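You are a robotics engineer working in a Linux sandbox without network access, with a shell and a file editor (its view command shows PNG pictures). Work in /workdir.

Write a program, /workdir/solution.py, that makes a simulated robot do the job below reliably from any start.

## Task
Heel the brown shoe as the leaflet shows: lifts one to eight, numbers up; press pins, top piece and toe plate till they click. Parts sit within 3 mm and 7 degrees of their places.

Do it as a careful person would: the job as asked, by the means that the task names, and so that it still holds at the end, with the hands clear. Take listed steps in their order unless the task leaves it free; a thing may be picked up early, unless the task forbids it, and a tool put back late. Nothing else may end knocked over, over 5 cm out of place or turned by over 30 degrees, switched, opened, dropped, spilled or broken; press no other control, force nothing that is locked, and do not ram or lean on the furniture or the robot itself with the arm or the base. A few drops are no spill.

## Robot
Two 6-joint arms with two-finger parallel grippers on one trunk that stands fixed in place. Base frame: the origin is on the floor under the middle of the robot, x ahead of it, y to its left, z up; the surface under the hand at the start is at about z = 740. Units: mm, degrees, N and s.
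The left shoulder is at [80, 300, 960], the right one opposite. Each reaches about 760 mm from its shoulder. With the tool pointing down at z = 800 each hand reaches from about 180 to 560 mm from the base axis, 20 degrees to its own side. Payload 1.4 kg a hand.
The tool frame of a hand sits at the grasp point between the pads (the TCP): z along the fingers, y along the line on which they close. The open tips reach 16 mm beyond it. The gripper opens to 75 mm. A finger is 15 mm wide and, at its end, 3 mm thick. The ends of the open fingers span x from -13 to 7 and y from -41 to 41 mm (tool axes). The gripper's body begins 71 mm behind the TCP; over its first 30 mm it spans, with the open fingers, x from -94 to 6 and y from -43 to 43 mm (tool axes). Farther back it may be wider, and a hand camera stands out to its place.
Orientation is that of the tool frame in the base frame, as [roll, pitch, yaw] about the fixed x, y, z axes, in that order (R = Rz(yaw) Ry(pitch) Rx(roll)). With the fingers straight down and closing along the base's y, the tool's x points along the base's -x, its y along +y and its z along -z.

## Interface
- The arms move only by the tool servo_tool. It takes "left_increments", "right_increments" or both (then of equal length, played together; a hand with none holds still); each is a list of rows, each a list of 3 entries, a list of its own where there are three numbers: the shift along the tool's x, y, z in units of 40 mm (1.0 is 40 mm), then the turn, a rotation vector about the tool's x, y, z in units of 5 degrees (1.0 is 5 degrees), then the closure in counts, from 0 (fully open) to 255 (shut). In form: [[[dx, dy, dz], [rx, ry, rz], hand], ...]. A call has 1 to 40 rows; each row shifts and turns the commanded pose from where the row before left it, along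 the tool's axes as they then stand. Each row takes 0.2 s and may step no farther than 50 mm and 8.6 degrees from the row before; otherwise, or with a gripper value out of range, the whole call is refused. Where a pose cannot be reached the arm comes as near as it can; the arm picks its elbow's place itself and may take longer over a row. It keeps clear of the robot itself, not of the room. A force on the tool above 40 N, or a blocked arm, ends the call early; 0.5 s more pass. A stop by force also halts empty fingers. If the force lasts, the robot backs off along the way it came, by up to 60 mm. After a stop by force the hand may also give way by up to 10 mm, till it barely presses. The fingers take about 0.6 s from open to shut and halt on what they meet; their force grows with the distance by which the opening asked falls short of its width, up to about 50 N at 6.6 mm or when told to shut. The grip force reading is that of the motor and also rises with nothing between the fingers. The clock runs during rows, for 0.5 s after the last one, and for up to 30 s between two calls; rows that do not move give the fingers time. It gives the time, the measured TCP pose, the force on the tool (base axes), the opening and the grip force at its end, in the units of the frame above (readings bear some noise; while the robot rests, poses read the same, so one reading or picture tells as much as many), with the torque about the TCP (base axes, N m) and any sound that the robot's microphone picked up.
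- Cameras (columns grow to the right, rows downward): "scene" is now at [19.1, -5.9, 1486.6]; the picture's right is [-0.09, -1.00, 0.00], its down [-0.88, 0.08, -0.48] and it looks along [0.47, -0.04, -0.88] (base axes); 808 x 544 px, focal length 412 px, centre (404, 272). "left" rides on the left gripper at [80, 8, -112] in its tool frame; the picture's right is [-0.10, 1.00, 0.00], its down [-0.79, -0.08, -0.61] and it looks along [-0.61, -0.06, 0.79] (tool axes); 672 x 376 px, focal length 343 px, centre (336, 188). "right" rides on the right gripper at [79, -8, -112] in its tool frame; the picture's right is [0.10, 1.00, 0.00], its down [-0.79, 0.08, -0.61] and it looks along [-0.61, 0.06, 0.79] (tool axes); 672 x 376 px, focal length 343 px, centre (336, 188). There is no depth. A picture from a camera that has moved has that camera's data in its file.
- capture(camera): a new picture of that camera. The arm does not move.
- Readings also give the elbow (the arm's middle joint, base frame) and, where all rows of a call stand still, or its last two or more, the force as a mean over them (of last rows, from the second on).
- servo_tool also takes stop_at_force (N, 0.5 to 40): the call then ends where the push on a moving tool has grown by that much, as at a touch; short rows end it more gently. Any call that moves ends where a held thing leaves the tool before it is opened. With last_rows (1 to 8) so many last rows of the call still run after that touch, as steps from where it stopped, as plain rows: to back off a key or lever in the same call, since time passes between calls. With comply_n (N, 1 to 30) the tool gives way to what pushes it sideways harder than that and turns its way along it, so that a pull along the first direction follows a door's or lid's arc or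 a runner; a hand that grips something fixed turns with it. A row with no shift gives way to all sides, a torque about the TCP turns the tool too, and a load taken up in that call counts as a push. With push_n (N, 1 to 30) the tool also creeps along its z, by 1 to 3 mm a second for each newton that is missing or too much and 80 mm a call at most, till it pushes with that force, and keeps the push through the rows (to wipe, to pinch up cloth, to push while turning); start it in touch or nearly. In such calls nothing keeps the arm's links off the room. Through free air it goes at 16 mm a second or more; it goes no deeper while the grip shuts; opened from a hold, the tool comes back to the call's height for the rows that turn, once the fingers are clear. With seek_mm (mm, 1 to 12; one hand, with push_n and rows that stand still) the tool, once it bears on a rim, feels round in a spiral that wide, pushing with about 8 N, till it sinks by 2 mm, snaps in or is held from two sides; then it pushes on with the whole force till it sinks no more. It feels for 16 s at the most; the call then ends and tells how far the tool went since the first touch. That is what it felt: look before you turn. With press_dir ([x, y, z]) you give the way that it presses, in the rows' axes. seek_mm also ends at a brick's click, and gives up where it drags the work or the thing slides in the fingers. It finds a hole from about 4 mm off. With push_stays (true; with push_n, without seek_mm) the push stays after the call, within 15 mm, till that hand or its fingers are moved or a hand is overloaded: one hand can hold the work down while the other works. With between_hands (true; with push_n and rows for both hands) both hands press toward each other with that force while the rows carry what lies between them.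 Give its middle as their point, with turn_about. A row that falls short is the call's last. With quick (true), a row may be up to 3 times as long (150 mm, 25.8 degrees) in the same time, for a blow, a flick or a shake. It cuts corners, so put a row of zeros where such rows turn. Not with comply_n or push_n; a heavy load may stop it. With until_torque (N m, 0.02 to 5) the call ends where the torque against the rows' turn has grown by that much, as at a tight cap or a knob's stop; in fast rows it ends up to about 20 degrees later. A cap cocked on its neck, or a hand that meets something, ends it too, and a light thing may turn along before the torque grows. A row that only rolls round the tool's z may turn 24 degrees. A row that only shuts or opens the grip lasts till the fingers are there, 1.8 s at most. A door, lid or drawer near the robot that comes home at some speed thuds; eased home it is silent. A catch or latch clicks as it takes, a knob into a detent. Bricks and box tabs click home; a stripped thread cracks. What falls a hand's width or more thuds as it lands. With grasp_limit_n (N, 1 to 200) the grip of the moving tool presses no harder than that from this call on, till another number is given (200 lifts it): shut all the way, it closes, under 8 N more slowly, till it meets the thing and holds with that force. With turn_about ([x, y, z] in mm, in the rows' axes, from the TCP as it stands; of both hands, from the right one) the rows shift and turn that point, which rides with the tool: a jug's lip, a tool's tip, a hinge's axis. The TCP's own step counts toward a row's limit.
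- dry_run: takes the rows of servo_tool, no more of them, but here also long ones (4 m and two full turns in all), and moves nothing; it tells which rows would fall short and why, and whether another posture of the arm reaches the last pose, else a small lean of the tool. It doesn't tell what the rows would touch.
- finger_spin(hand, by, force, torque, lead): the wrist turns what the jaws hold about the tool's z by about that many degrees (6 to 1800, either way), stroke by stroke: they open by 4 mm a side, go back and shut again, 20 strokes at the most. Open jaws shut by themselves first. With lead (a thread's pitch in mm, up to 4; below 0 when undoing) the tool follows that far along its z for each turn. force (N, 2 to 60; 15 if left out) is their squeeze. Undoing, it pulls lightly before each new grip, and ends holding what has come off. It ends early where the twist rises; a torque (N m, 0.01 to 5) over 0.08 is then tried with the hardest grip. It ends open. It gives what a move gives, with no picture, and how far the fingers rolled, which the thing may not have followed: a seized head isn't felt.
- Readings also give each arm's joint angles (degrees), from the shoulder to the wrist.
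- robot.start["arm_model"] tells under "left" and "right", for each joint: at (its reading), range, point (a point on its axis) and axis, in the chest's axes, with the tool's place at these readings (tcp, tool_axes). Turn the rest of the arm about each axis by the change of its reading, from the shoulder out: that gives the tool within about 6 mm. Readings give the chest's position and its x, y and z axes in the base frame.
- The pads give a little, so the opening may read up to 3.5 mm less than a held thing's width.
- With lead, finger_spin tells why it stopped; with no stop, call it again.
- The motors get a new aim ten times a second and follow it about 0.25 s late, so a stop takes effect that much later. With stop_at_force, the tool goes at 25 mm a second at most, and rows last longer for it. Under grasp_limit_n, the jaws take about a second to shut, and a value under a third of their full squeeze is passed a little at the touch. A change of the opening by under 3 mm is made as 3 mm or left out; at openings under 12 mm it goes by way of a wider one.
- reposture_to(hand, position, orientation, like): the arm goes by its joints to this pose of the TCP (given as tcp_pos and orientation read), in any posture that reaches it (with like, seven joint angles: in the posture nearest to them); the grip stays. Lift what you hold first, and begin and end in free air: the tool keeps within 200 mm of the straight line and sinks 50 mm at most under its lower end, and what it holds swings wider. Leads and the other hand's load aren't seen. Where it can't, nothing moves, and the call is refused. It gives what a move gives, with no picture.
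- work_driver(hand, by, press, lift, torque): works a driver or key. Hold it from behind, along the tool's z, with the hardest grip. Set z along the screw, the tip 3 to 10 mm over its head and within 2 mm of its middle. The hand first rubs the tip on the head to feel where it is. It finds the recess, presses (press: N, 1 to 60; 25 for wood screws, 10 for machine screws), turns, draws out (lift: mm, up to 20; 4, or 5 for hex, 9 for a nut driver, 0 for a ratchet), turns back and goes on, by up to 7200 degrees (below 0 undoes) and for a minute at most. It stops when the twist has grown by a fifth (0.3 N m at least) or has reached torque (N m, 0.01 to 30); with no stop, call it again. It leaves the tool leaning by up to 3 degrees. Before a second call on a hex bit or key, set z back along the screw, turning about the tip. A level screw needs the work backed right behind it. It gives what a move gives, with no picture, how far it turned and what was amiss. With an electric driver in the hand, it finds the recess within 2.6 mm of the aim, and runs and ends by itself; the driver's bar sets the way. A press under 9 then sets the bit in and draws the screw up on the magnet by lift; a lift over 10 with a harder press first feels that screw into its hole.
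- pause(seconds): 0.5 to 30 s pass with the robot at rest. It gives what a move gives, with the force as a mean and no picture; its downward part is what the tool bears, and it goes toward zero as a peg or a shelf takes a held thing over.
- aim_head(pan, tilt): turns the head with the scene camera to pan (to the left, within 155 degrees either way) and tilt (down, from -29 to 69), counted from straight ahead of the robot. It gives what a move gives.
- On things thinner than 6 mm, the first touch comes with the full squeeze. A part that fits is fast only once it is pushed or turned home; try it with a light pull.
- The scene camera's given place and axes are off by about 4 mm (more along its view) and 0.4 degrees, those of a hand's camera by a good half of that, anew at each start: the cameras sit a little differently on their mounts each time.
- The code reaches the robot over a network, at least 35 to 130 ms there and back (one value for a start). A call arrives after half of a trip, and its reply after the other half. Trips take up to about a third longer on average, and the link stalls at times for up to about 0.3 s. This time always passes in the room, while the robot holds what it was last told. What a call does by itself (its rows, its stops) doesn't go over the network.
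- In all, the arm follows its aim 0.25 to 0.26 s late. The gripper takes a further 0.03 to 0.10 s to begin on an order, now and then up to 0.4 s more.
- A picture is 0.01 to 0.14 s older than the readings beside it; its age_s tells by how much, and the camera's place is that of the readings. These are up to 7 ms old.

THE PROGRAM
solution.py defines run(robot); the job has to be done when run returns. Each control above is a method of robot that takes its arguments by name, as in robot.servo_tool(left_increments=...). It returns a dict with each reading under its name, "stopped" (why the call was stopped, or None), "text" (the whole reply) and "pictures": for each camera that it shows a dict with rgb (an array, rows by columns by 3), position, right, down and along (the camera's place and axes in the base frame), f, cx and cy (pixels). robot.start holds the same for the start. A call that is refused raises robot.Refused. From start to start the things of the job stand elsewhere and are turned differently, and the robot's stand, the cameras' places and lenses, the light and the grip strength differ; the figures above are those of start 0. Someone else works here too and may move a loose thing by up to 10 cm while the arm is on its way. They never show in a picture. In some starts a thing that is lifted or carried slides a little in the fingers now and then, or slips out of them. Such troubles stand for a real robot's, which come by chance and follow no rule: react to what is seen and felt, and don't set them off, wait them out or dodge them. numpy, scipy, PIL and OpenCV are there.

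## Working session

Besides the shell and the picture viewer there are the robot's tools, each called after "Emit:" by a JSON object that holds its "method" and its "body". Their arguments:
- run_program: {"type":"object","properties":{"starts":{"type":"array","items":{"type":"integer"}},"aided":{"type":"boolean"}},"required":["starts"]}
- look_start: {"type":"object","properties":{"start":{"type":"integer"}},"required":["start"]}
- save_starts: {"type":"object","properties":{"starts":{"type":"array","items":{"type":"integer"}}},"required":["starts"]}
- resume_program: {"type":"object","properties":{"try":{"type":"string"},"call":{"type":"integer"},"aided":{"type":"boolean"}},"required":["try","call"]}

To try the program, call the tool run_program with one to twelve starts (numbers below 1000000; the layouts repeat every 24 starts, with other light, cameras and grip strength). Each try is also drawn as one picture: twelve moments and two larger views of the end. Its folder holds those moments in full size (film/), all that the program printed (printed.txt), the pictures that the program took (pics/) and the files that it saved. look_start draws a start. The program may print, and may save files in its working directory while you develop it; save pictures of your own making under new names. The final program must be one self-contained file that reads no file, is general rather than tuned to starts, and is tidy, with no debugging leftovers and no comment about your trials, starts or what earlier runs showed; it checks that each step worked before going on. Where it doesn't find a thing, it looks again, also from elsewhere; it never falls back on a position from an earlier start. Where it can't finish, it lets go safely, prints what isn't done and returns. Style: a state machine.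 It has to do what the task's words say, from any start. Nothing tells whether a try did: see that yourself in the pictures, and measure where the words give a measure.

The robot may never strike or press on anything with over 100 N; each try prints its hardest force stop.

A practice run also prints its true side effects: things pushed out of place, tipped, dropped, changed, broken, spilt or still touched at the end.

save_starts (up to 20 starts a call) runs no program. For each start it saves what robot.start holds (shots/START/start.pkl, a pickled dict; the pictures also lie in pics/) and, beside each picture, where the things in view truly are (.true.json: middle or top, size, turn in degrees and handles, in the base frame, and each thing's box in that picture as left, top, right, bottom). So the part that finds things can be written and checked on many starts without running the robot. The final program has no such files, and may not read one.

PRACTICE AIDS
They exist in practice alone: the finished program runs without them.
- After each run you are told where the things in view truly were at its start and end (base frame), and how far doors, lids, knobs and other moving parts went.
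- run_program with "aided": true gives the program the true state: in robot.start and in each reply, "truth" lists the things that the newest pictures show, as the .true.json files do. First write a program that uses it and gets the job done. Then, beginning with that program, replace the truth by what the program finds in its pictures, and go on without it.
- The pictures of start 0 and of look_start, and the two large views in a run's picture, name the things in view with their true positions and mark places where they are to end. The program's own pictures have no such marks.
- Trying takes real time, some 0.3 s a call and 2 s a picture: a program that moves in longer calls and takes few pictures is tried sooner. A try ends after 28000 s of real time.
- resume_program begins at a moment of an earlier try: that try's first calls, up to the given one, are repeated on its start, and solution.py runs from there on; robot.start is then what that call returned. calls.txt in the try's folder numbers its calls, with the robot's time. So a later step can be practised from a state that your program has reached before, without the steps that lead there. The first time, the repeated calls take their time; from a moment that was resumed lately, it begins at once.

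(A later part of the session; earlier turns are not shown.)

```bash
cd /workdir; cat src/5_*.py src/6_*.py
```

```text
# ---------------------------------------------------------------- moving an arm

class Setback(Exception):
    """A step did not work out."""


class Missing(Setback):
    """A thing is not where it was expected."""

    def __init__(self, thing, how="not where it was expected"):
        super().__init__(f"the {thing.name} is {how}")
        self.thing = thing


class DeadEnd(Setback):
    """Another try would not help."""


def raised(frame, height):
    return shift(z=height) @ frame


def hand_pose(point, yaw, tilt):
    """The tool's pose with the fingertips at the point, leaning forward by tilt toward yaw."""
    return shift(*point) @ spin(z=yaw) @ spin(y=180 - tilt) @ shift(*-FINGERTIP)


class Arm(Hand):
    """Moves a hand whose joints are soft and stick: far, finely, and with a given force."""
    STIFFNESS = np.array([80, 80, 80, 10, 10, 10]) * RAD  # N m for each degree
    STICKING = np.array([0.3, 0.9, -0.9, 0.6, 0.45, 0.45])  # lead at which a joint breaks loose
    DROOP = np.array([0, 0.15, 0.22, 0, 0, 0])
    SHAKE = (2, -1.8, 1.6, -1.45, 1.3, -1.15, 1, -0.85, 0)
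    SHOULDER = np.eye(6)[1]
    STRETCHED = np.array([(0, 0, 30, 0, 20, 0), (0, 0, 0, 0, -20, 0)])  # shunned ends of the joints' ranges

    def __init__(self, robot, knowledge, side):
        super().__init__(knowledge, robot.start, side)
        self.robot = robot
        self.other = None
        self.aim, self.aim_angles = self.reading, self.angles
        self.astray = False  # after a stop of either arm, the aim is known only roughly
        self.wrist_lead = 8.5  # the robot takes a wrist that lags much more as blocked
        self.closure = 0
        self.clicks = 0
        self.outward = np.sign(self.chain.points[0][1])
        self.berth = 250  # how far to its side the hand waits while the other one works

    def comfort(self, angles):
        """Degrees to spare before a joint's limit, a stretched joint, or the camera meeting the trunk."""
        if angles is None:
            return -np.inf
        low, high = self.chain.limits.T + self.STRETCHED
        x, _, z = (self.chain.forward(angles)[0] @ self.camera.local)[:3, 3]
        off_trunk = max(x - 190, min(x - 135, z - 870))
        return min((angles - low).min(), (high - angles).min(), 5 + off_trunk / 2)

    def facing(self, frame):
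        """The yaw at which the hand points from its shoulder to that place."""
        return heading(frame[:3, 3] - self.chain.points[0])

    def send(self, frames, **options):
        """Aims at the poses in turn; tells whether all of them were played."""
        rows = []
        for frame in frames:
            count = int(np.ceil(max(np.linalg.norm(step_between(self.aim, frame).reshape(2, 3), axis=1) / (48, 8.4))))
            for left in range(max(count, 1), 0, -1):
                change = step_between(self.aim, frame) / left
                change = np.r_[change[:3].round(1), change[3:].round(2)]  # as fine as the robot takes it
                rows.append([(change[:3] / 40).tolist(), (change[3:] / 5).tolist(), self.closure])
                self.aim = self.aim @ step(change)
        for first in range(0, len(rows), 40):
            try:
                reply = self.robot.servo_tool(**{self.name + "_increments": rows[first:first + 40]}, **options)
            except self.robot.Refused as refusal:
                raise DeadEnd(f"a move was refused ({refusal})") from refusal
            self.read(reply)
            self.clicks += sum(str(reply.get("heard")).count(sound) for sound in ("snap", "click"))
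            if reply["stopped"] or "out of reach" in reply["text"]:
                for arm in (self, self.other):
                    arm.read(reply)
                    arm.aim, arm.aim_angles, arm.astray = arm.reading, arm.angles, True
                return False
        return True

    def renew_aim(self):
        """In free air, makes the present pose the robot's aim."""
        with contextlib.suppress(self.robot.Refused):
            reply = self.robot.reposture_to(hand=self.name, **self.posture)
            self.aim, self.aim_angles, self.astray = self.reading, self.angles, False
            self.read(reply)

    def play(self, path, **options):
        self.aim_angles = path[-1]
        if not self.send([self.chain.forward(angles)[0] for angles in path], **options):
            raise Setback("the arm was stopped")

    def line(self, start, end, pace=38):
        """Joint angles from start to end, about pace millimetres of the tool apart."""
        change = step_between(self.chain.forward(start)[0], self.chain.forward(end)[0]).reshape(2, 3)
        count = int(max(np.linalg.norm(change, axis=1) * (1, 5)) / pace) + 1
        return list(np.linspace(start, end, count + 1)[1:])

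    def settle(self, goal, shaken=range(6), by_way_of=()):
        """Brings the joints to the goal. A fading shake frees those named from their friction."""
        way = np.zeros(6) if len(by_way_of) else goal - self.angles
        shaken = np.isin(range(6), shaken)
        aim = goal - self.DROOP + np.where(shaken, 0, 0.9 * np.abs(self.STICKING) * np.sign(way))
        self.play([*by_way_of] + [aim - way * max(0, 0.7 - 0.25 * index) + self.STICKING * shaken * size
                                  for index, size in enumerate(self.SHAKE)])

    def approach(self, goal, spot, leeway, rounds=3):
        """Brings the spot (a frame on the tool) to the goal, with as few joints as will do it."""
        for _ in range(rounds):
            frame, slopes = self.estimate()
            miss = step_between(frame @ spot, goal) / leeway
            if np.abs(miss).max() < 1:
                return
            slopes = adjoint(inverse(frame @ spot)) @ slopes[:, self.offsets] / np.array(leeway)[:, None]
            for joints in ([3, 4, 5], [2, 3, 4, 5], [1, 2, 3, 4, 5], [0, 2, 3, 4, 5], [0, 1, 2, 3, 4, 5]):
                part = slopes[:, joints]
                change = np.linalg.solve(part.T @ part + 0.003 * np.eye(len(joints)), part.T @ miss)
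                if np.abs(miss - part @ change).max() < 0.6:
                    break
            angles = self.angles.copy()
            angles[joints] += change
            self.settle(angles, [j for j in joints if j != 1 or abs(angles[1] - self.angles[1]) < 0.6])

    def swung(self, frame, height):
        """Where a frame on the hand gets to when the shoulder alone raises it by that height."""
        motion = adjoint(inverse(frame)) @ self.estimate()[1][:, self.offsets] @ self.SHOULDER
        return frame @ step(motion * height / (frame[2, :3] @ motion[:3]))

    def swing(self, height):
        """Raises or lowers the hand gently by its shoulder alone, which keeps it true sideways.
        Gives the height that is still missing, as when something is in the way."""
        lever = 7 * self.levers(self.angles)[1]
        way, aim = np.sign(height / lever), self.angles - self.DROOP
        goal, lead = self.angles[1] + height / lever, 0.9 * self.STICKING[1]
        for _ in range(3):
            aim[1] = goal - self.DROOP[1] + way * lead
            self.play([aim - self.SHOULDER * (goal - self.angles[1]) * share for share in (0.6, 0.3, 0)])
            missing = way * (goal - self.angles[1])
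            if missing < 0.12 or lead > 1.5:
                break
            lead += missing
        return missing * abs(lever)

    def bear(self, force):
        """Lets the fingertips push down with that force, slanted outward if the wrist needs relief."""
        frame, slopes = self.estimate()
        leads = (adjoint(shift(*-carry(frame, FINGERTIP))) @ slopes[:, self.offsets])[:3] / RAD / 1000 / self.STIFFNESS
        down, outward = -force * UP @ leads, turn(UP * self.facing(frame))[:, 0] @ leads
        lead = down - outward * max(down[3] - self.wrist_lead, 0) / outward[3]
        self.play(self.line(self.aim_angles, self.angles - self.DROOP + lead, 15))

    def push(self, most):
        """Pushes down harder and harder, up to that force, and eases off. Tells whether it clicked."""
        before, start = self.clicks, self.frame
        try:
            for force in range(4, most + 1, 4):
                clicked = self.clicks > before
                self.bear(force)
                if clicked or np.linalg.norm((self.frame - start)[:2, 3]) > 6 + 0.35 * force:
                    break
            self.bear(force / 3)
        except Setback:
            self.wrist_lead *= 0.8
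        self.bear(0)
        return self.clicks > before

    def grip(self, opening, **options):
        self.closure = int(round(255 * (1 - np.clip(opening / 75, 0, 1))))
        self.play([self.aim_angles], **options)


# ---------------------------------------------------------------- getting about and looking

class Bench:
    """Both arms over the board: free ways for them, and looking for things."""
    BODY = np.array([*itertools.product((-95, -45, 7), (-44, 0, 44), (-71, -100)),
                     *itertools.product((-74, -14), (-30, 30), (-140, -180)),
                     *itertools.product((65, 98), (-25, 25), (-95, -125))], float)
    FINGER_BACKS = [(x, 24, z) for x, z in ((7, -56), (-20, -56), (-45, -56), (-70, -70), (-94, -85))]
    CLEAR = 20.0
    # Where the left hand looks from (x, y, z, yaw, tilt); the right one mirrors it.
    FIRST_VIEWS = [(430, 200, 960, -10, 5), (300, 50, 950, 0, 0), (440, 90, 980, -15, 10)]
    MORE_VIEWS = [(400, 20, 1010, -10, 10), (480, 120, 1000, -25, 20), (330, 230, 960, 0, 0), (270, 120, 950, 0, 0)]

    def __init__(self, robot):
        self.robot = robot
        self.world = World()
        self.things, self.shoe, self.block = self.world.things, self.world.shoe, self.world.block
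        self.pins = [self.things[name] for name in PINS]
        self.arms = [Arm(robot, self.world.room, side) for side in ("left", "right")]
        self.arms[1].other, self.arms[0].other = self.arms
        self.parked = set()

    def load(self, arm):
        return next((thing for thing in self.things.values() if thing.parent is arm), None)

    def bulk(self, opening):
        """Points on the hand, without the fingers' ends."""
        return np.vstack([self.BODY, *both_fingers(self.FINGER_BACKS, opening)])

    def room_for(self, points):
        """A function that tells how far these points of the tool, at a pose, are from all obstacles."""
        ways = np.array([turn(UP * angle)[:, 0] for angle in range(0, 360, 15)] + [UP])
        obstacles = [] if self.shoe.frame is None else [carry(self.shoe.frame, self.shoe.shape.outline + 9 * UP)]
        obstacles += [carry(pin.frame, pin.shape.corners) for pin in self.pins if pin.parent is self.block]
        extents = [(obstacle @ ways.T).max(0) for obstacle in obstacles]

        def room(frame):
            along = carry(frame, points) @ ways.T
            return min([along[:, -1].min() - BOARD_Z - 17, *((along - extent).max(1).min() for extent in extents)])
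        return room

    def way_out(self, arm, angles, room):
        """Joint angles that lead straight up from the given ones until the hand is clear."""
        path, frame = [angles], arm.estimate(angles)[0]
        while room(frame) < self.CLEAR + 5 and len(path) < 16:
            higher = arm.angles_for(raised(frame, 15))
            if arm.comfort(higher) < 2:
                higher = path[-1] - 2 * arm.SHOULDER
            path.append(higher)
            frame = arm.estimate(higher)[0]
        return path

    def route(self, arm, goal):
        """Joint angles that lead over all obstacles to the goal angles."""
        load = self.load(arm)
        room = self.room_for(np.vstack([self.bulk(arm.opening), *both_fingers(FINGER_HULL, arm.opening),
                                        carry(load.local, load.shape.corners) if load else FINGERTIP]))
        out, back = self.way_out(arm, arm.angles, room), self.way_out(arm, goal, room)
        least_comfort = min(7, arm.comfort(out[-1]), arm.comfort(back[-1])) - 1

        @functools.cache
        def free(start, end):
            return all(room(arm.estimate(angles)[0]) > self.CLEAR and arm.comfort(angles) >= least_comfort
                       for angles in arm.line(np.array(start), np.array(end), 20))

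        bends = [np.array([0, -back_by, fold * back_by, 0, 0, 0])
                 for back_by in (0, 6, 12, 18, 25, 33) for fold in (0, 0.6)]
        for first, second in sorted(itertools.product(bends[1:], repeat=2), key=lambda pair: np.abs(pair).sum()):
            stops = [out[-1], out[-1] + first, back[-1] + second, back[-1]]
            legs = [(start, end) for start, end in zip(stops, stops[1:]) if np.any(start != end)]
            if all(free(tuple(start), tuple(end)) for start, end in legs):
                return out[1:] + [angles for leg in legs for angles in arm.line(*leg)] + back[::-1]
        raise Setback("there is no free way for the hand")

    def choose_berths(self):
        """Each hand waits at its side, but not beyond the things, where furniture may stand."""
        for arm in self.arms:
            extent = max((arm.outward * thing.frame[1, 3] for thing in self.world.known()), default=0)
            arm.berth = np.clip(extent - 25, 200, 350)
        self.parked.clear()

    def park(self, arm):
        if arm not in self.parked:
            arm.play(self.route(arm, arm.angles_for(hand_pose((290, arm.outward * arm.berth, 960), 0, 10))))
            self.parked.add(arm)

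    def travel(self, arm, goal, exactly=False):
        """Takes the tool to the goal pose, with the other arm out of the way."""
        angles = None if goal is None else arm.angles_for(goal)
        if arm.comfort(angles) < 1:
            raise Setback("the place is out of reach")
        self.park(arm.other)
        self.parked.discard(arm)
        if exactly:
            arm.settle(angles, by_way_of=self.route(arm, angles))
        else:
            arm.play(self.route(arm, angles))
        if arm.astray:
            arm.renew_aim()

    def picture(self, arm):
        arm.drift()
        return Picture(self.robot.capture(camera=arm.name)["pictures"][arm.name])

    def expect(self, arm, *things):
        """Takes a picture and learns from it. The things named have to be about where they were."""
        load = self.load(arm)
        if load:
            load.loosen([0.15, 0.15, 0.15, 0.4, 0.4, 0.4])
        picture = self.picture(arm)
        seen = self.world.track_all(arm, picture, things)
        seen += [thing.parent for thing in seen if thing.name not in PINS]
        for thing in things:
            if thing not in seen and not self.world.follow(arm, picture, thing):
                raise Missing(thing)
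        return picture

    def mistrust(self, thing):
        """The thing was not seen in its place, so it has moved, or the arms' errors are misjudged."""
        for arm in self.arms:
            arm.loosen()
        if thing.parent is self.block:
            self.block.forget()
        elif thing.parent not in self.arms:
            thing.forget()

    def viewpoint(self, arm, point, yaw, tilt=0):
        """A pose with the fingertips at the point, tilted no more than the reach demands."""
        poses = (hand_pose(point, yaw, more) for more in range(tilt, 56, 4))
        return next((frame for frame in poses if arm.comfort(arm.angles_for(frame)) > 5), None)

    def view_of(self, arm, point, distance, yaw=0):
        """A pose from which the camera sees the point beyond the fingertips, at that distance."""
        spot = shift(*-carry(arm.camera.local, distance * unit(np.array([0, -0.22, 1]))))
        poses = (pose(hand_pose(point, yaw, tilt)[:3, :3], point) @ spot for tilt in range(4, 56, 4))
        return next((frame for frame in poses if arm.comfort(arm.angles_for(frame)) > 10), None)

    def study(self, arm, picture):
        """Learns from the picture and searches it for all flat things whose places are not known."""
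        self.world.track(arm, picture, arm)
        self.world.track_all(arm, picture)
        self.world.discover(arm, picture)

    def scan(self, arm, point, yaw=0, tilt=0):
        frame = self.viewpoint(arm, point, yaw, tilt)
        if frame is not None:
            self.travel(arm, frame)
            self.study(arm, self.picture(arm))

    def rise(self):
        """Studies the first pictures and lifts both hands from where they stand."""
        for arm in self.arms:
            self.study(arm, Picture(self.robot.start["pictures"][arm.name]))
            higher = self.viewpoint(arm, carry(arm.frame, FINGERTIP) + (-30, 0, 90), 0)
            arm.play(arm.line(arm.angles, arm.angles_for(higher)))
        self.choose_berths()

    def sweep(self, views, wanted=()):
        """Looks over the board from those views with each hand, or until all wanted things are found."""
        for arm in self.arms[::-1]:
            for x, y, z, yaw, tilt in views:
                if not (wanted and all(thing.parent for thing in wanted)):
                    self.scan(arm, (x, arm.outward * y, z), arm.outward * yaw, tilt)

    def search(self, thing):
        """Looks for a thing around the place where it was last seen, then everywhere."""
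        if thing.frame is not None:
            x, y = (thing.frame @ shift(*thing.shape.middle))[:2, 3]
            arm = max(self.arms, key=lambda arm: arm.outward * y)
            for ahead, aside, z in ((0, -30, 980), (-100, 0, 960), (-120, -70, 960), (-60, 80, 960), (60, 90, 960)):
                if not thing.parent:
                    out = min(arm.outward * y + aside, arm.berth + 25)
                    self.scan(arm, (x + ahead, arm.outward * out, z))
        self.sweep(self.FIRST_VIEWS + self.MORE_VIEWS, [thing])
        if not thing.parent:
            raise DeadEnd(f"the {thing.name} is nowhere to be seen")
```

```bash
cd /workdir; cat src/7_*.py; sed -n 38,75p src/4_world.py
```

```text
# ---------------------------------------------------------------- choosing an arm and a grip

class Seat(NamedTuple):
    """Where a part belongs, and how it gets there."""
    frame: np.ndarray
    entry: float = 0.0  # so far above its place it begins to engage
    bite: float = -4.0  # so much lower it has to get under a light touch


PIN_TOP = PIN_LENGTH - PIN_DEPTH
SEATS = {  # on the shoe, in the leaflet's order
    **{name: Seat(shift(x, 0, -PIN_DEPTH), PIN_DEPTH) for name, x in zip(PINS, (-HOLE_X, HOLE_X))},
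    **{name: Seat(shift(z=(below + 1) * LIFT_PITCH), PIN_TOP - below * LIFT_PITCH, 3.2)
       for below, name in enumerate(LIFTS)},
    "top piece": Seat(shift(z=PIN_TOP - SOCKET_DEPTH + TOP_THICKNESS), SOCKET_DEPTH, 1.1),
    "toe plate": Seat(shift(*TOE + PLATE_THICKNESS * UP), PEG_LENGTH, 1.8)}


class Plan(NamedTuple):
    """Which arm takes a part, with which pose of the tool on the part, and where it puts it."""
    arm: Arm
    grasp: np.ndarray
    base: Body
    seat: Seat


def opening_for(part):
    return 22 if part.name in PINS else min(part.shape.size[0] + 13, 75)


def on_rest(part, frame):
    return abs(carry(frame, part.shape.corners)[:, 2].min() - BOARD_Z - REST_HEIGHT) < 4


def grasps(arm, part, frame):
    """Poses of the tool on the part, each with its tilt and whether it takes the part by its sides.
    Flat parts are held by their two ends, unless they have been lost and lie awkwardly."""
    ahead, lost = arm.facing(frame) - heading(frame[:3, 0]), part.last_seen is not None
    sides = [0, 180] if lost and part.name in HEEL else []
    if part.name in PINS:
        point, yaws = 36 * UP, [ahead]
    else:
        point = part.shape.middle - UP * (0.4 if part.name == "toe plate" and on_rest(part, frame) else 2.6)
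        yaws = [yaw for yaw in (-90, 90, *sides) if np.cos((yaw - ahead) * RAD) > -0.6]
    return [(hand_pose(point, yaw, tilt), tilt, yaw in sides)
            for yaw in yaws for tilt in range(-29 if lost else -5, 50, 3)]


def strain(bench, arm, frame, height, room=None):
    """How awkward it is to work at that pose and up to that height above it; infinite if it can't be."""
    gap = room(frame) if room else np.inf
    apart = arm.outward * frame[1, 3] + arm.other.berth
    if gap < 4 or apart < 150:
        return np.inf
    comfort = min(arm.comfort(arm.angles_for(raised(frame, rise))) for rise in (0, height))
    return np.inf if comfort < 5 else 3 * max(16 - comfort, 0) + 1.5 * max(18 - gap, 0) + 2 * max(200 - apart, 0)


def easiest(bench, part, start, goals, shunned=()):
    """The cost and plan of the easiest way from start to one of the goals (added cost, base, seat).
    Plans that are like the shunned ones count as less easy."""
    room = bench.room_for(bench.bulk(opening_for(part)))
    plans = []
    for arm in bench.arms:
        for grasp, tilt, by_sides in grasps(arm, part, start):
            cost = abs(tilt - 22) * (1 if part.name in LIFTS else 2) + 40 * by_sides
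            cost += strain(bench, arm, start @ grasp, 40, room)
            cost += sum(10 + 20 * np.allclose(plan.grasp[2], grasp[2]) for plan in shunned if plan.arm is arm)
            for added, base, seat in goals if cost < np.inf else ():
                if by_sides and base is bench.shoe:
                    continue
                if part.name in PINS:
                    home = base.frame @ seat.frame
                    seat = seat._replace(frame=seat.frame @ spin(z=arm.facing(home) - heading((home @ grasp)[:3, 2])))
                added += strain(bench, arm, base.frame @ seat.frame @ grasp, seat.entry + 22, room)
                plans.append((cost + added, Plan(arm, grasp, base, seat)))
    return min(plans, key=lambda entry: entry[0], default=(np.inf, None))


def tipping_places(bench, part):
    """Places on the sole where a lift stands on its side and leans so far that it turns over."""
    radius, ahead = part.shape.size[1] / 2, -heading(bench.shoe.frame[:3, 0])
    leaning = shift(radius) @ spin(y=-112) @ shift(radius)
    return [Seat(shift(*BALL) @ spin(z=ahead + yaw) @ leaning @ spin(z=side) @ shift(*-part.shape.middle))
            for yaw in (0, 35, -35) for side in (90, -90)]


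def make_plan(bench, part, shunned, may_rest):
    """The way to the part's seat, or to the sole if it lies face down. Where that is hard,
    the way to the pin block, from where a new grip takes it on; best laid across, with its ends free."""
    homes = [(0, bench.shoe, seat) for seat in (tipping_places(bench, part) if part.face_down else [SEATS[part.name]])]
    cost, plan = easiest(bench, part, part.frame, homes, shunned)
    detour = 200 if part.name == "toe plate" else 45
    if cost > detour and may_rest and part.name not in PINS:
        square, goals = heading(bench.shoe.frame[:3, 0]) - heading(bench.block.frame[:3, 0]), list(homes)
        for yaw, added in {60: 0, -60: 0, 85: 10, -85: 10, 0: 40, 30: 50, -30: 50}.items():
            rest = Seat(shift(z=part.shape.thickness) @ spin(z=square + yaw) @ shift(*-part.shape.middle))
            onward, _ = easiest(bench, part, bench.block.frame @ rest.frame, homes)
            goals.append((detour + added + onward, bench.block, rest))
        cost, plan = easiest(bench, part, part.frame, [goal for goal in goals if goal[0] < np.inf], shunned)
    if cost == np.inf:
        raise Missing(part, "out of reach")
    return plan


def pressing_pose(bench, part):
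    """The arm that presses best on the part with its fingertips, and its tool's pose on the part."""
    choices = []
    for arm in bench.arms:
        yaw = -90 if part.name in LIFTS else arm.facing(part.frame) - heading(part.frame[:3, 0])
        for tilt in range(10, 47, 3):
            touch = hand_pose(FINGERTIP_RADIUS * UP, yaw, tilt)
            choices.append((3 * tilt + strain(bench, arm, levelled(part.frame) @ touch, 20), arm, touch))
    return min(choices, key=lambda choice: choice[0])[1:]


# ---------------------------------------------------------------- the job

class State(enum.Enum):
    SURVEY = enum.auto()
    LOCATE = enum.auto()
    REACH = enum.auto()
    GRASP = enum.auto()
    OFFER = enum.auto()
    SLIDE = enum.auto()
    PUSH = enum.auto()
    RELEASE = enum.auto()
    TIP_OVER = enum.auto()
    CHECK = enum.auto()
    PRESS = enum.auto()
    ADVANCE = enum.auto()
    RECOVER = enum.auto()
    PUT_BACK = enum.auto()
    LEAVE = enum.auto()
    END = enum.auto()


class Job:
    """The state machine. Each state is a method that gives the next state or raises a Setback."""
    MOST_SETBACKS = 10
    # Where to aim, ahead and aside, as one offer after another misses.
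    AIMS = [(0, 0), (0.9, 0), (-0.7, 0), (0.3, 0.8), (0.3, -0.8), (1.6, 0), (-1.5, 0), (-0.7, -0.8),
            (0, 0), (-0.7, 0.8), (1.1, 0.8), (1.1, -0.8)]

    def __init__(self, robot):
        self.bench = Bench(robot)
        self.to_do = [self.bench.things[name] for name in SEATS]
        self.arm = self.bench.arms[0]
        self.taken_at = self.setback = None
        self.begin(self.to_do[0])

    def begin(self, part):
        self.part, self.plan, self.clicked, self.shunned = part, None, False, []
        self.setbacks = self.misses = self.touch_ups = 0

    def run(self, state=State.SURVEY):
        while state is not State.END and self.setbacks < self.MOST_SETBACKS + 3:
            try:
                state = getattr(self, state.name.lower())()
            except Setback as setback:
                self.setback, state = setback, State.RECOVER
                self.setbacks = max(self.setbacks + 1, self.MOST_SETBACKS * isinstance(setback, DeadEnd))
        if self.to_do:
            print(f"Stopped: {self.setback}. Not done: {', '.join(part.name for part in self.to_do)}.")

    def survey(self):
        self.bench.rise()
        self.bench.sweep(Bench.FIRST_VIEWS)
        self.bench.sweep(Bench.MORE_VIEWS, [thing for thing in self.bench.things.values() if thing.name not in PINS])
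        self.bench.choose_berths()
        return State.LOCATE

    def locate(self):
        """Searches for what is needed and not known."""
        bench, part = self.bench, self.part
        for thing in (bench.shoe, bench.block):
            if not thing.located:
                bench.search(thing)
        for pin, x in zip(bench.pins, (-BLOCK_HOLE_X, BLOCK_HOLE_X)):
            if pin.frame is None:
                pin.put(bench.block, shift(x, 0, -BLOCK_HEIGHT), [0.3, 0.3, 0.3, 1, 1, 0])
                pin.shape.sunk = BLOCK_HEIGHT
        if not part.located:
            bench.search(part)
        if part.parent is self.arm:
            return State.OFFER
        if part.parent is bench.shoe or self.worth_pressing():
            part.hand_to(bench.shoe, np.zeros(6))
            return State.CHECK
        self.plan = None
        return State.REACH

    def reach(self):
        """Brings the open fingers round the part; by touch, unless it stands free on its rest."""
        bench, part = self.bench, self.part
        self.plan = make_plan(bench, part, self.shunned, may_rest=not self.plan)
        arm, grasp = self.arm, _ = self.plan[:2]
        arm.grip(opening_for(part))
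        bench.travel(arm, raised(part.frame @ grasp, 35 if part.name in PINS else 24), exactly=True)
        bench.expect(arm, part)
        if part.name in PINS or (on_rest(part, part.frame) and self.setbacks % 2 == 0
                                 and arm.comfort(arm.angles_for(part.frame @ grasp)) > 10):
            self.line_up(self.aim_of_grasp, [part], [1.2, 1.5, 0.8, 1.5, 3, 2.5], 0)
        else:
            arm.swing(-self.line_up(lambda: self.aim_of_grasp(4), [part], [1.2, 1, 2.5, 1.5, 3, 2.5], 7) - 4.6)
        if part.name in LIFTS[:-1] and 1.6 < self.overhang() < 5:
            arm.swing(self.overhang() - 6.3)
        return State.GRASP

    def grasp(self):
        """Shuts the fingers on the part; a little higher each time that they meet its rest instead."""
        bench, part, (arm, grasp, _, _) = self.bench, self.part, self.plan
        for rise in np.arange(0, 4.5, 0.55):
            if rise:
                arm.grip(opening_for(part))
                arm.approach(*self.aim_of_grasp(rise), [1.5, 1.5, 0.25, 1.5, 3, 2.5])
            arm.grip(0, grasp_limit_n=200 if part.name in (*PINS, "top piece") else 20)
            if not 0.7 < arm.opening - self.width() < 4:
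                break
        if not self.holds():
            raise Missing(part)
        self.taken_at = arm.frame
        if part.name in PINS:
            part.loosen([0.3, 0.3, 0.1, 1.5, 1.5, 0])
            bench.expect(arm)
            part.hand_to(arm, [0.4, 0.4, 0.3, 1, 1, 0])
            part.shape.sunk = 0
        else:
            part.hand_to(arm, [3, 1, 1.2, 3, 2, 4])
            play_in_jaws = adjoint(spin(z=heading(grasp[:3, 1]))) * [0.3, 20, 20, 30, 1.5, 0.7]
            bench.world.room.learn(arm, part, Match(inverse(grasp), play_in_jaws @ play_in_jaws.T))
        if part.name == "toe plate":  # its pegs have to leave their holes gently
            arm.swing(8)
        return State.SLIDE if self.clicked else State.OFFER

    def offer(self):
        """Lowers the part lightly onto its place, and looks whether it has begun to go on."""
        bench, part, (arm, _, base, seat) = self.bench, self.part, self.plan
        goal, spot = self.aim_of_offer()
        bench.travel(arm, raised(goal, 22) @ inverse(spot), exactly=True)
        if not self.holds():
            raise Setback(f"the {part.name} has slipped out of the fingers")
        if part.face_down and base is bench.shoe:
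            return State.TIP_OVER
        bench.expect(arm, part, base)
        leeway = [0.5, 0.6, 3.5, 2.5, 1.5, 1.2] if seat.entry else [3, 2, 3, 3, 2, 4]
        if part.name in PINS:
            leeway = [0.6, 0.6, 3.5, 1.5, 1.5, 8]
        height = self.line_up(self.aim_of_offer, [part, base] if seat.entry else [], leeway, 8)
        arm.swing(-height - min(seat.entry, 7))
        if base is bench.block:
            return State.RELEASE
        bench.world.jostle()
        with contextlib.suppress(Missing):
            bench.expect(arm, part)
        if step_between(base.frame @ seat.frame, part.frame)[2] > max(seat.entry - seat.bite, self.overhang() + 0.8):
            return self.miss(f"the {part.name} does not go on")
        self.touch_ups = 0
        if part.name in LIFTS:
            return State.SLIDE
        return State.RELEASE if part.name == "toe plate" else State.PUSH

    def slide(self):
        """Takes the held part down the pins as far as it has yet to go, and turns it square to the shoe."""
        arm, frame, home = self.arm, self.part.frame, self.bench.shoe.frame @ self.plan.seat.frame
        miss, lowest = step_between(home, frame), max(self.overhang() - 0.4, 2)
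        goal = raised(home, lowest) if miss[2] > lowest + 4 else frame @ spin(z=-miss[5])
        angles = arm.angles_for(goal @ inverse(frame) @ arm.frame)
        if angles is not None:
            with contextlib.suppress(Setback):
                arm.play(arm.line(arm.aim_angles, angles, 8))
        return State.RELEASE

    def push(self):
        """Presses the held part home. Where the fingertips are in the way, it is let go and pressed from above."""
        self.clicked = self.arm.push(28)
        if not self.clicked and self.overhang() < 0.5:
            return self.miss(f"the {self.part.name} does not click")
        if self.part.name in PINS or not self.clicked:
            return State.RELEASE
        self.bench.expect(self.arm, self.part)
        return State.SLIDE

    def release(self):
        bench, part, (arm, _, base, seat) = self.bench, self.part, self.plan
        if base is bench.shoe:
            self.assume_seated()
        else:
            part.put(bench.world.room, base.frame @ seat.frame, [3, 3, 1, 0.5, 0.5, 4])
        arm.grip(arm.opening + 11)
        return State.CHECK if base is bench.shoe else State.REACH

    def tip_over(self):
        """Stands the lift on the sole and lets it go, so that it comes to lie with its number up."""
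        self.arm.swing(-30)
        self.part.forget()
        self.arm.grip(75)
        self.setbacks += 1
        return State.LOCATE

    def check(self):
        """Looks whether the part sits in its place."""
        part, seat = self.part, SEATS[self.part.name]
        if not any(self.seen_on_shoe(distance, yaw) for distance, yaw in ((205, 0), (190, -20), (230, 20))):
            raise Missing(part)
        miss = step_between(self.bench.shoe.frame @ seat.frame, part.frame)
        if part.name == "top piece" and self.clicked and abs(miss[5]) > 4 + self.touch_ups:
            self.touch_ups += 1
            return State.REACH
        lies_flat = miss[2] < 1.5 + 0.5 * self.touch_ups and lean_of(step(miss)) < 3 + self.touch_ups
        if self.clicked or (part.name in LIFTS and lies_flat and np.linalg.norm(miss[:2]) < 4):
            return State.ADVANCE
        if self.worth_pressing():
            return State.PRESS
        part.hand_to(self.bench.world.room, np.ones(6))
        raise Setback(f"the {part.name} has not gone home")

    def press(self):
        """Presses a flat part home with the fingertips; on a lift they straddle the pins."""
        bench, part = self.bench, self.part
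        self.touch_ups += 1
        arm, touch = self.arm, _ = pressing_pose(bench, part)
        tip = shift(*FINGERTIP)
        arm.grip(34 if part.name in LIFTS else 0)
        bench.travel(arm, raised(levelled(part.frame) @ touch, 20), exactly=True)
        bench.expect(arm, part)
        height = self.line_up(lambda: (levelled(part.frame) @ touch @ tip, tip), [], [1.5, 1.5, 3, 3, 4, 5], 7)
        arm.swing(-height - 1)
        self.clicked = arm.push(8 if part.name in LIFTS else 28)
        self.assume_seated()
        return State.CHECK

    def advance(self):
        """Ticks the part off and turns to the next."""
        self.to_do.remove(self.part)
        if not self.to_do:
            return State.LEAVE
        self.bench.world.jostle()
        self.bench.expect(self.arm)
        self.begin(self.to_do[0])
        return State.LOCATE

    def recover(self):
        """Gives up what has proved wrong, and gets the hand clear."""
        bench, arm, part = self.bench, self.arm, self.part
        if self.clicked and part.parent is arm:
            return State.RELEASE
        self.shunned += [self.plan] if self.plan else []
        if isinstance(self.setback, Missing) and not (self.setback.thing is part and self.clicked):
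            bench.mistrust(self.setback.thing)
        if part.parent is arm:
            arm.grip(0)
            if not self.holds():
                part.forget()
        if part.parent is not arm:
            arm.grip(arm.opening + 11)
        arm.swing(12)
        if part.parent is arm and (self.exhausted or self.setbacks % 2 == 0 and part.name in HEEL):
            return State.PUT_BACK
        return State.LEAVE if self.exhausted or not self.to_do else State.LOCATE

    def put_back(self):
        """Lays the held part down where it was taken, for a fresh grip or for good."""
        arm, part = self.arm, self.part
        self.bench.travel(arm, raised(self.taken_at, 22), exactly=True)
        arm.approach(arm.swung(self.taken_at, 20), np.eye(4), [1, 1, 3, 2, 2, 2])
        arm.swing(self.taken_at[2, 3] - arm.frame[2, 3])
        part.forget()
        arm.grip(arm.opening + 11)
        return State.LEAVE if self.exhausted else State.LOCATE

    def leave(self):
        for arm in (self.arm, self.arm.other):
            self.bench.park(arm)
        return State.END

    @property
    def exhausted(self):
        return self.setbacks >= self.MOST_SETBACKS

    def width(self):
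        """Of the part, from finger to finger."""
        return self.part.shape.size[np.abs(self.plan.grasp[:2, 1]).argmax()]

    def holds(self):
        width = self.width()
        return max(width - 5, width / 3) < self.arm.opening < width + 2

    def overhang(self):
        """How far the fingertips reach below the part."""
        height = carry(inverse(self.part.frame) @ self.arm.frame, FINGERTIP)[2] - FINGERTIP_RADIUS
        return self.part.shape.corners[:, 2].min() - height

    def worth_pressing(self):
        """Whether the part has begun to go on, the right way round, and has not been pressed in vain."""
        part, seat = self.part, SEATS[self.part.name]
        miss = step_between(self.bench.shoe.frame @ seat.frame, part.frame)
        square = np.linalg.norm(miss[:2]) < 4 and abs(miss[5]) < 25 and not part.face_down
        return square and -8 < miss[2] < seat.entry - seat.bite and self.touch_ups < 3

    def aim_of_grasp(self, rise=0):
        """Where the fingertips are to take the part, and their frame on the hand."""
        tip = shift(*FINGERTIP)
        return raised(self.part.frame @ self.plan.grasp @ tip, rise), tip

    def aim_of_offer(self):
        """Where the held part is to begin to engage, and its frame on the hand."""
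        part, (arm, grasp, base, seat) = self.part, self.plan
        goal = raised(seat.frame, seat.entry)
        if seat.entry and part.name in HEEL:
            goal = self.bench.world.pin_tops() @ goal
        ahead, aside = self.AIMS[self.misses % len(self.AIMS)]
        ahead += 0 if part.name == "toe plate" else 0.7  # these parts look a little too far off when held
        offset = turn(UP * heading(grasp[:3, 2])) @ (ahead, aside, 0)
        return base.frame @ goal @ shift(*offset), inverse(arm.frame) @ part.frame

    def miss(self, reason):
        """Draws back for another offer. Every few misses count as a setback;
        the toe plate is then left on the sole, where it can be gripped better than on its rest."""
        self.misses += 1
        self.bench.world.jostle()
        if self.misses % 4:
            self.arm.swing(10)
            return State.OFFER
        if self.part.name == "toe plate":
            return State.RELEASE
        raise Setback(reason)

    def assume_seated(self):
        shoe, part = self.bench.shoe, self.part
        part.put(shoe, SEATS[part.name].frame, [0.2, 0.2, 1, 1, 1, 0] if part.name in PINS else [1, 1, 2, 2, 2, 2.5])
        shoe.loosen([1, 1, 0, 0, 0, 0.5])
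        if part.name in PINS:
            part.shape.sunk = PIN_DEPTH

    def seen_on_shoe(self, distance, yaw):
        """Whether the part, and not the lift under it, shows at its place from that distance and side."""
        bench, part, arm = self.bench, self.part, self.arm
        home = bench.shoe.frame @ SEATS[part.name].frame
        bench.travel(arm, bench.view_of(arm, (*home[:2, 3], bench.shoe.frame[2, 3] + 22), distance, yaw))
        try:
            picture = bench.expect(arm, bench.shoe, part)
        except Missing as missing:
            if missing.thing is part:
                return False
            raise
        return part.name not in LIFTS or picture.number(inverse(arm.camera.frame) @ part.frame) == part.shape.face

    def line_up(self, aim, watched, leeway, gap):
        """Brings a frame on the hand to that gap over its goal, as the pictures show both.
        aim gives the goal and the frame. The result is the gap that was reached."""
        arm, leeway = self.arm, np.array(leeway)
        for patience in (1.1, 1.2, 1.3, 1.5, 1.7, 2, 2.5):
            goal, spot = aim()
            arm.approach(arm.swung(goal, gap), spot, leeway)
            self.bench.expect(arm, *watched)
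            goal, spot = aim()
            height = (arm.frame @ spot - goal)[2, 3]
            miss = step_between(goal, raised(arm.swung(arm.frame @ spot, -height), height - gap))
            if (np.abs(miss) < patience * leeway).all():
                return height
        raise Setback("the hand does not come to rest in its place")


def run(robot):
    Job(robot).run()
        return None


class Filter:
    """A Kalman filter over all unknown errors."""

    def __init__(self):
        self.values, self.spread = np.zeros(0), np.zeros((0, 0))

    def add(self, doubts):
        slots = slice(len(self.values), len(self.values) + len(doubts))
        self.values, self.spread = np.pad(self.values, (0, len(doubts))), np.pad(self.spread, (0, len(doubts)))
        self.fade(slots, 0, doubts)
        return slots

    def fade(self, slots, kept, doubts):
        """Keeps that share of what is known about the slots and adds new doubt."""
        kept = np.broadcast_to(kept, len(doubts))
        self.values[slots] *= kept
        self.spread[slots] *= kept[:, None]
        self.spread[:, slots] *= kept
        self.spread[slots, slots] += np.diag(np.square(doubts))

    def relation(self, viewer, body):
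        """The body's pose in the viewer's frame, and how it steps with each unknown."""
        (origin, origin_slopes), (frame, slopes) = viewer.estimate(), body.estimate()
        return inverse(origin) @ frame, adjoint(inverse(frame)) @ (slopes - origin_slopes)

    def learn(self, camera, body, match, most_oddness=40):
        """Takes in a match unless it is at odds with what is known."""
        before = self.values.copy()
        for _ in range(3):
            frame, slopes = self.relation(camera, body)
            news = step_between(frame, match.frame) + match.pull + slopes @ (self.values - before)
            weight = np.linalg.inv(slopes @ self.spread @ slopes.T + match.spread)
            gain = self.spread @ slopes.T @ weight
            self.values = before + gain @ news
        if news @ weight @ news > most_oddness:
```

```bash
cd /workdir; ls; cat dev/lg.sh; cat dev/tail.py; ls -d */032* 032* 2>/dev/null | head -20
```

```text
bak
dev
pics
runs
shots
solution.py
src
start0
v
# lg.sh run from to [width] [exclude]
awk -v a=$2 -v b=$3 '{n=substr($1,2)+0; if(n>=a&&n<=b)print}' /workdir/runs/$1/log.txt | grep -vE "${5:-zzz}" | grep -v "{'stops so far': [0-9]*}" | sed -e 's/  */ /g; s/\[ /[/g; s/ \]/]/g' | cut -c1-${4:-170}


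# ======== development harness
import pickle as _pk, time as _tm, traceback as _tb, os as _os
np.set_printoptions(precision=2, suppress=True, linewidth=200)
class _Log:
    f=None; calls=0; pics=0; truth={}; clock=0; replies=[]; t0=_tm.time()
def say(*a): print('[%d %.0f]'%(_Log.calls,_Log.clock),*a,file=_Log.f,flush=True)
class _Robot:
    def __init__(s,r): s.r=r; s.start=r.start; s.Refused=r.Refused
    def __getattr__(s,name):
        def call(**kw):
            _Log.calls+=1
            d=getattr(s.r,name)(**kw); _Log.clock=d.get('clock',_Log.clock)
            if d.get('truth'): _Log.truth={t['name']:t for t in d['truth']}; _Log.pins=[t for t in d['truth'] if 'pin' in t['name']]
            e=dict(d); e['pictures']={k:{**v,'rgb':cv2.imencode('.png',np.asarray(v['rgb']))[1]} for k,v in d.get('pictures',{}).items()}
            _pk.dump((name,kw,e),_Log.rec); _Log.rec.flush()
            odd={k:v for k,v in d.items() if not k.startswith(('left_','right_','chest','clock','text','pictures','truth','head','taken','stops so','stopped in')) and 'joints allow' not in k and v is not None}
            if odd: say('!!',name,odd)
            return d
        return call
def _overlay(world,hand,picture,tag=''):
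    im=cv2.resize(np.clip(picture.colours[...,::-1],0,255).astype(np.uint8),None,fx=2,fy=2,interpolation=cv2.INTER_CUBIC)
    for t in world.known():
        for u in picture.outline(t.shape,inverse(hand.camera.frame)@t.frame,world.hidden(hand,picture,t))[0]:
            cv2.circle(im,tuple(int(round(x*2+.5)) for x in u),0,(0,255,0),-1)
    cv2.putText(im,'%d %s'%(_Log.calls,tag),(5,570),0,.8,(0,255,255),2); cv2.imwrite('o%03d.jpg'%_Log.calls,im,[1,92])
def _wrap(cls,name,after):
    old=getattr(cls,name)
    def new(s,*a,**k):
        r=old(s,*a,**k); after(s,r,*a,**k); return r
    setattr(cls,name,new)
_notes=[]
_wrap(Hand,'read',lambda s,r,reply:setattr(s,'force',np.array(reply.get(s.name+'_mean force',reply[s.name+'_force']),float)))
Arm.astray=False
def _m(s,m,hand,picture,body):
    if m and body is not hand: _notes.append((body,m.share,m.seen,step_between(inverse(hand.camera.frame)@body.frame,m.frame)))
_wrap(World,'match',_m)
def _ta(s,r,hand,picture,*a,**k):
    say('look',hand.name[0],' '.join('%s%s:%.2f/%.2f%s'%('' if b in r else '~',b.name.replace('lift ','L'),a,c,d.round(1) if b is getattr(_Log,'part',None) or b is s.shoe else '') for b,a,c,d in _notes)); _notes.clear()
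    _overlay(s,hand,picture)
    if _Log.truth:
        def err(t):
            w=_true(t)
            if w is None or not t.parent: return None
            c=carry(t.frame,t.shape.middle-(UP*0 if t.name in PINS else UP*t.shape.thickness/2))
            return c-w['centre']
        top=[t for t in s.known() if t.parent is s.shoe or t is getattr(_Log,'part',None)]
        say('  est-true',' '.join('%s%s'%(t.name,err(t).round(1)) for t in top if err(t) is not None),'true',[(_true(t)['centre'],_true(t)['yaw'],_true(t)['tilt']) for t in top if t is getattr(_Log,'part',None) and _true(t)])
def _true(t):
    if t.name in LIFTS: return _Log.truth.get('number %s heel lift'%'one two three four five six seven eight'.split()[LIFTS.index(t.name)])
    if t.name in PINS:
        c=[w for w in _Log.pins if t.parent and np.linalg.norm(carry(t.frame,t.shape.middle)-w['centre'])<9]; return c[0] if c else None
    return _Log.truth.get({'top piece':'rubber top piece'}.get(t.name,t.name))
_wrap(World,'track_all',_ta)
_wrap(World,'discover',lambda s,r,*a,**k:_notes.clear())
_wrap(World,'verify',lambda s,r,h,p,t,*a:t.parent and say('found',t.name,t.frame[:3,3],'%.1f lean %.0f'%(heading(t.frame[:3,0]),lean_of(t.frame)),'DOWN'*t.face_down))
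_wrap(Arm,'settle',lambda s,r,goal,shaken=range(6),**k:say('  settle',list(shaken),s.angles.round(),'dq',s.angles-goal,'dp',s.chain.forward(s.angles)[0][:3,3]-s.chain.forward(goal)[0][:3,3]))
_run=run
import io as _io
def _dump(job,tag):
    class P(_pk.Pickler):
        def persistent_id(s,o):
            if isinstance(o,_Robot): return 'robot'
            if isinstance(o,Missing): return ('missing',o.thing.name)
            if isinstance(o,type) and globals().get(o.__name__) is o: return o.__name__
    b=_io.BytesIO(); P(b).dump(job); _pk.dump((_Log.calls,tag,b.getvalue()),_Log.states); _Log.states.flush()
class _Seat(Seat):
    def __new__(c,*a): return Seat(*a[:3])
def _load(data,robot):
    class U(_pk.Unpickler):
        def persistent_load(s,i): return robot if i=='robot' else i if isinstance(i,tuple) else _Seat if i=='Seat' else globals()[i]
    job=U(_io.BytesIO(data)).load()
    if isinstance(job.setback,tuple): job.setback=Missing(job.bench.things[job.setback[1]])
    for n,t in job.bench.things.items():
        if n in PINS: SHAPES[n].sunk=t.shape.sunk
        t.shape=SHAPES[n]
    _Log.job=job
    if hasattr(job,'presses'): job.touch_ups=job.presses
    if job.plan and job.plan.seat.entry and job.part.name not in PINS: job.plan=job.plan._replace(seat=SEATS[job.part.name])
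    return job
_wrap(Bench,'picture',lambda s,r,arm:_dump(_Log.job,'picture'))
def run(robot):
    _Log.f=open('log.txt','w'); _Log.rec=open('rec.pkl','wb'); _pk.dump(dict(robot.start),_Log.rec)
    _Log.states=open('states.pkl','wb')
    try:
        if '_RESUME' in globals():
            import zlib,base64
            A,tag,data,_Log.calls=_RESUME[min(_RESUME,key=lambda c:abs(c-robot.start['clock']))]
            job=_load(zlib.decompress(base64.b64decode(data)),_Robot(robot))
            for a in job.bench.arms: a.aim=np.array(A.get(a.name,a.aim))
            if 'experiment' in globals(): _Log.part=job.part; experiment(job)
            else: job.run(State[tag.upper()])
        else: _run(_Robot(robot))
    except Exception: say(_tb.format_exc()); print(_tb.format_exc()[-500:])
    say('real time %.0f'%(_tm.time()-_Log.t0))

def _tops(s): return np.concatenate([carry(inverse(s.bench.shoe.frame)@p.frame,PIN_LENGTH*UP)[:2]-(x,0) for p,x in zip(s.bench.pins,(-11,11))]).round(1) if s.bench.pins[1].parent is s.bench.shoe else ''
def _res(s,tag): say('RES',tag,s.part.name,s.arm.name[0],'%.0f'%(180-lean_of(s.arm.frame)),'try',s.misses,'swung',_Log.swung.round(1),'seen',step_between(s.bench.shoe.frame@raised(s.plan.seat.frame,s.plan.seat.entry),s.part.frame)[[0,1,2,5]].round(1),'tops',_Log.tops)
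_miss=Job.miss
def _miss2(s,reason):
    _res(s,'MISS' if 'go on' in reason else 'NOCLICK'); return _miss(s,reason)
Job.miss=_miss2
def _sw(s,r,h):
    j=_Log.job
    if h<0 and j.part.parent is s and j.plan.seat.entry:
        g=raised(j.plan.seat.frame,j.plan.seat.entry); _Log.tops=_tops(j)
        _Log.swung=step_between(j.bench.shoe.frame@(j.bench.world.pin_tops()@g if j.part.name in(*LIFTS,'top piece') else g),j.part.frame)[[0,1,2,5]]
_wrap(Arm,'swing',_sw)
def _state(name):
    old=getattr(Job,name)
    def new(s):
        _Log.part=s.part; _Log.job=s; _dump(s,name)
        if name not in('advance','locate','release','slide','grasp'): say('==',name.upper(),s.part and s.part.name, s.setback if name=='recover' else '')
        try: r=old(s)
        except Setback as e: say('XX',name,s.part and s.part.name,e); raise
        if name=='grasp': say('opening',s.arm.opening)
        if name=='check': say('sits',s.part.name,step_between(s.bench.shoe.frame@SEATS[s.part.name].frame,s.part.frame))
        if name=='offer':
            say('inhand',step_between(inverse(s.plan.grasp),inverse(s.arm.frame)@s.part.frame))
            if r is not State.OFFER and s.plan.seat.entry: _res(s,'ON')
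        if name=='advance' and s.bench.pins[1].parent is s.bench.shoe: say('tops',_tops(s))
        return r
    setattr(Job,name,new)
for _s in State:
    if hasattr(Job,_s.name.lower()): _state(_s.name.lower())
_mp=make_plan
def make_plan(bench,part,*a,**k):
    p=_mp(bench,part,*a,**k); T=part.frame@p.grasp; say('plan',part.name,p.arm.name,'tilt %.0f yaw %.0f'%(180-lean_of(T),heading(T[:3,1])-90),'z %.1f'%part.frame[2,3],'to',p.base.name,p.arm.angles_for(T).round(),p.arm.angles_for(p.base.frame@p.seat.frame@p.grasp).round()); return p
def _where(s):
    j=_Log.job
    return step_between(j.plan.base.frame@j.plan.seat.frame,j.part.frame) if j.part.parent is s else carry(inverse(j.part.frame)@s.frame,FINGERTIP) if j.part.parent else ''
_wrap(Arm,'swing',lambda s,r,h:say('swing %.1f missing %.1f'%(h,r),_where(s),s.force))
_wrap(Arm,'grip',lambda s,r,o,**k:k and say('grip',s.opening,_where(s)))
_wrap(Arm,'bear',lambda s,r,f:say('  bear %.0f'%f,_where(s),s.force))
_wrap(Job,'line_up',lambda s,r,aim,*a:say('lined up',step_between(aim()[0],s.arm.swung(s.arm.frame@aim()[1],-r)),'%.1f'%r))
_wrap(World,'follow',lambda s,r,h,p,b:(say('follow',b.name,r,['%.2f/%.2f %s'%(a,c,d.round(1)) for _,a,c,d in _notes]),_notes.clear()))
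Job.MOST_SETBACKS=6
runs/032_start26
runs/032_start27
runs/032_start29
runs/032_start30
runs/032_start31
runs/032_start32
runs/032_start33
runs/032_start34
runs/032_start38
runs/032_start42
runs/032_start44
runs/032_start46
```

```bash
cd /workdir; grep -n "toe plate" runs/032_start33/log.txt | grep -E "==|XX|plan|found" | cut -c1-200 | head -40
```

```text
26:[14 24] found toe plate [344.64 -82.21 763.59] 91.5 lean 0 
667:[452 735] == REACH toe plate 
668:[452 735] plan toe plate right tilt 22 yaw 2 z 762.3 to shoe [ 40.  25. 124.  12. 105.  34.] [ 26.  39.  64.  56. 101.  22.]
673:[457 745] XX reach toe plate the toe plate is not where it was expected
674:[457 745] == RECOVER toe plate the toe plate is not where it was expected
684:[467 758] found toe plate [ 428.2  -435.64  750.52] -150.2 lean 46 
685:[467 758] == REACH toe plate 
686:[467 758] plan toe plate right tilt 21 yaw -60 z 750.5 to block [-30.  62.  67.  64.  77.  25.] [ 45.  41.  96.  36.  68. -77.]
688:[469 767] XX reach toe plate the arm was stopped
689:[469 767] == RECOVER toe plate the arm was stopped
691:[472 771] == REACH toe plate 
692:[472 771] plan toe plate right tilt 24 yaw -60 z 750.5 to block [-31.  66.  62.  69.  75.  24.] [ 46.  41.  95.  37.  71. -76.]
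694:[474 777] XX reach toe plate the arm was stopped
695:[474 777] == RECOVER toe plate the arm was stopped
697:[476 779] == REACH toe plate 
698:[476 779] plan toe plate right tilt 18 yaw -60 z 750.5 to block [-30.  59.  72.  60.  78.  26.] [ 43.  41.  97.  35.  65. -78.]
700:[478 785] XX reach toe plate the arm was stopped
701:[478 785] == RECOVER toe plate the arm was stopped
705:[480 788] == REACH toe plate 
706:[480 788] plan toe plate right tilt 16 yaw -60 z 750.5 to block [-29.  56.  77.  55.  79.  27.] [ 42.  41.  98.  34.  62. -79.]
709:[482 794] XX reach toe plate the arm was stopped
710:[482 794] == RECOVER toe plate the arm was stopped
714:[484 796] == REACH toe plate 
715:[484 796] plan toe plate right tilt 13 yaw -60 z 750.5 to block [-29.  53.  82.  51.  81.  28.] [ 41.  41.  98.  33.  59. -80.]
718:[486 803] XX reach toe plate the arm was stopped
719:[486 803] == RECOVER toe plate the arm was stopped
725:[490 808] == LEAVE toe plate 
```

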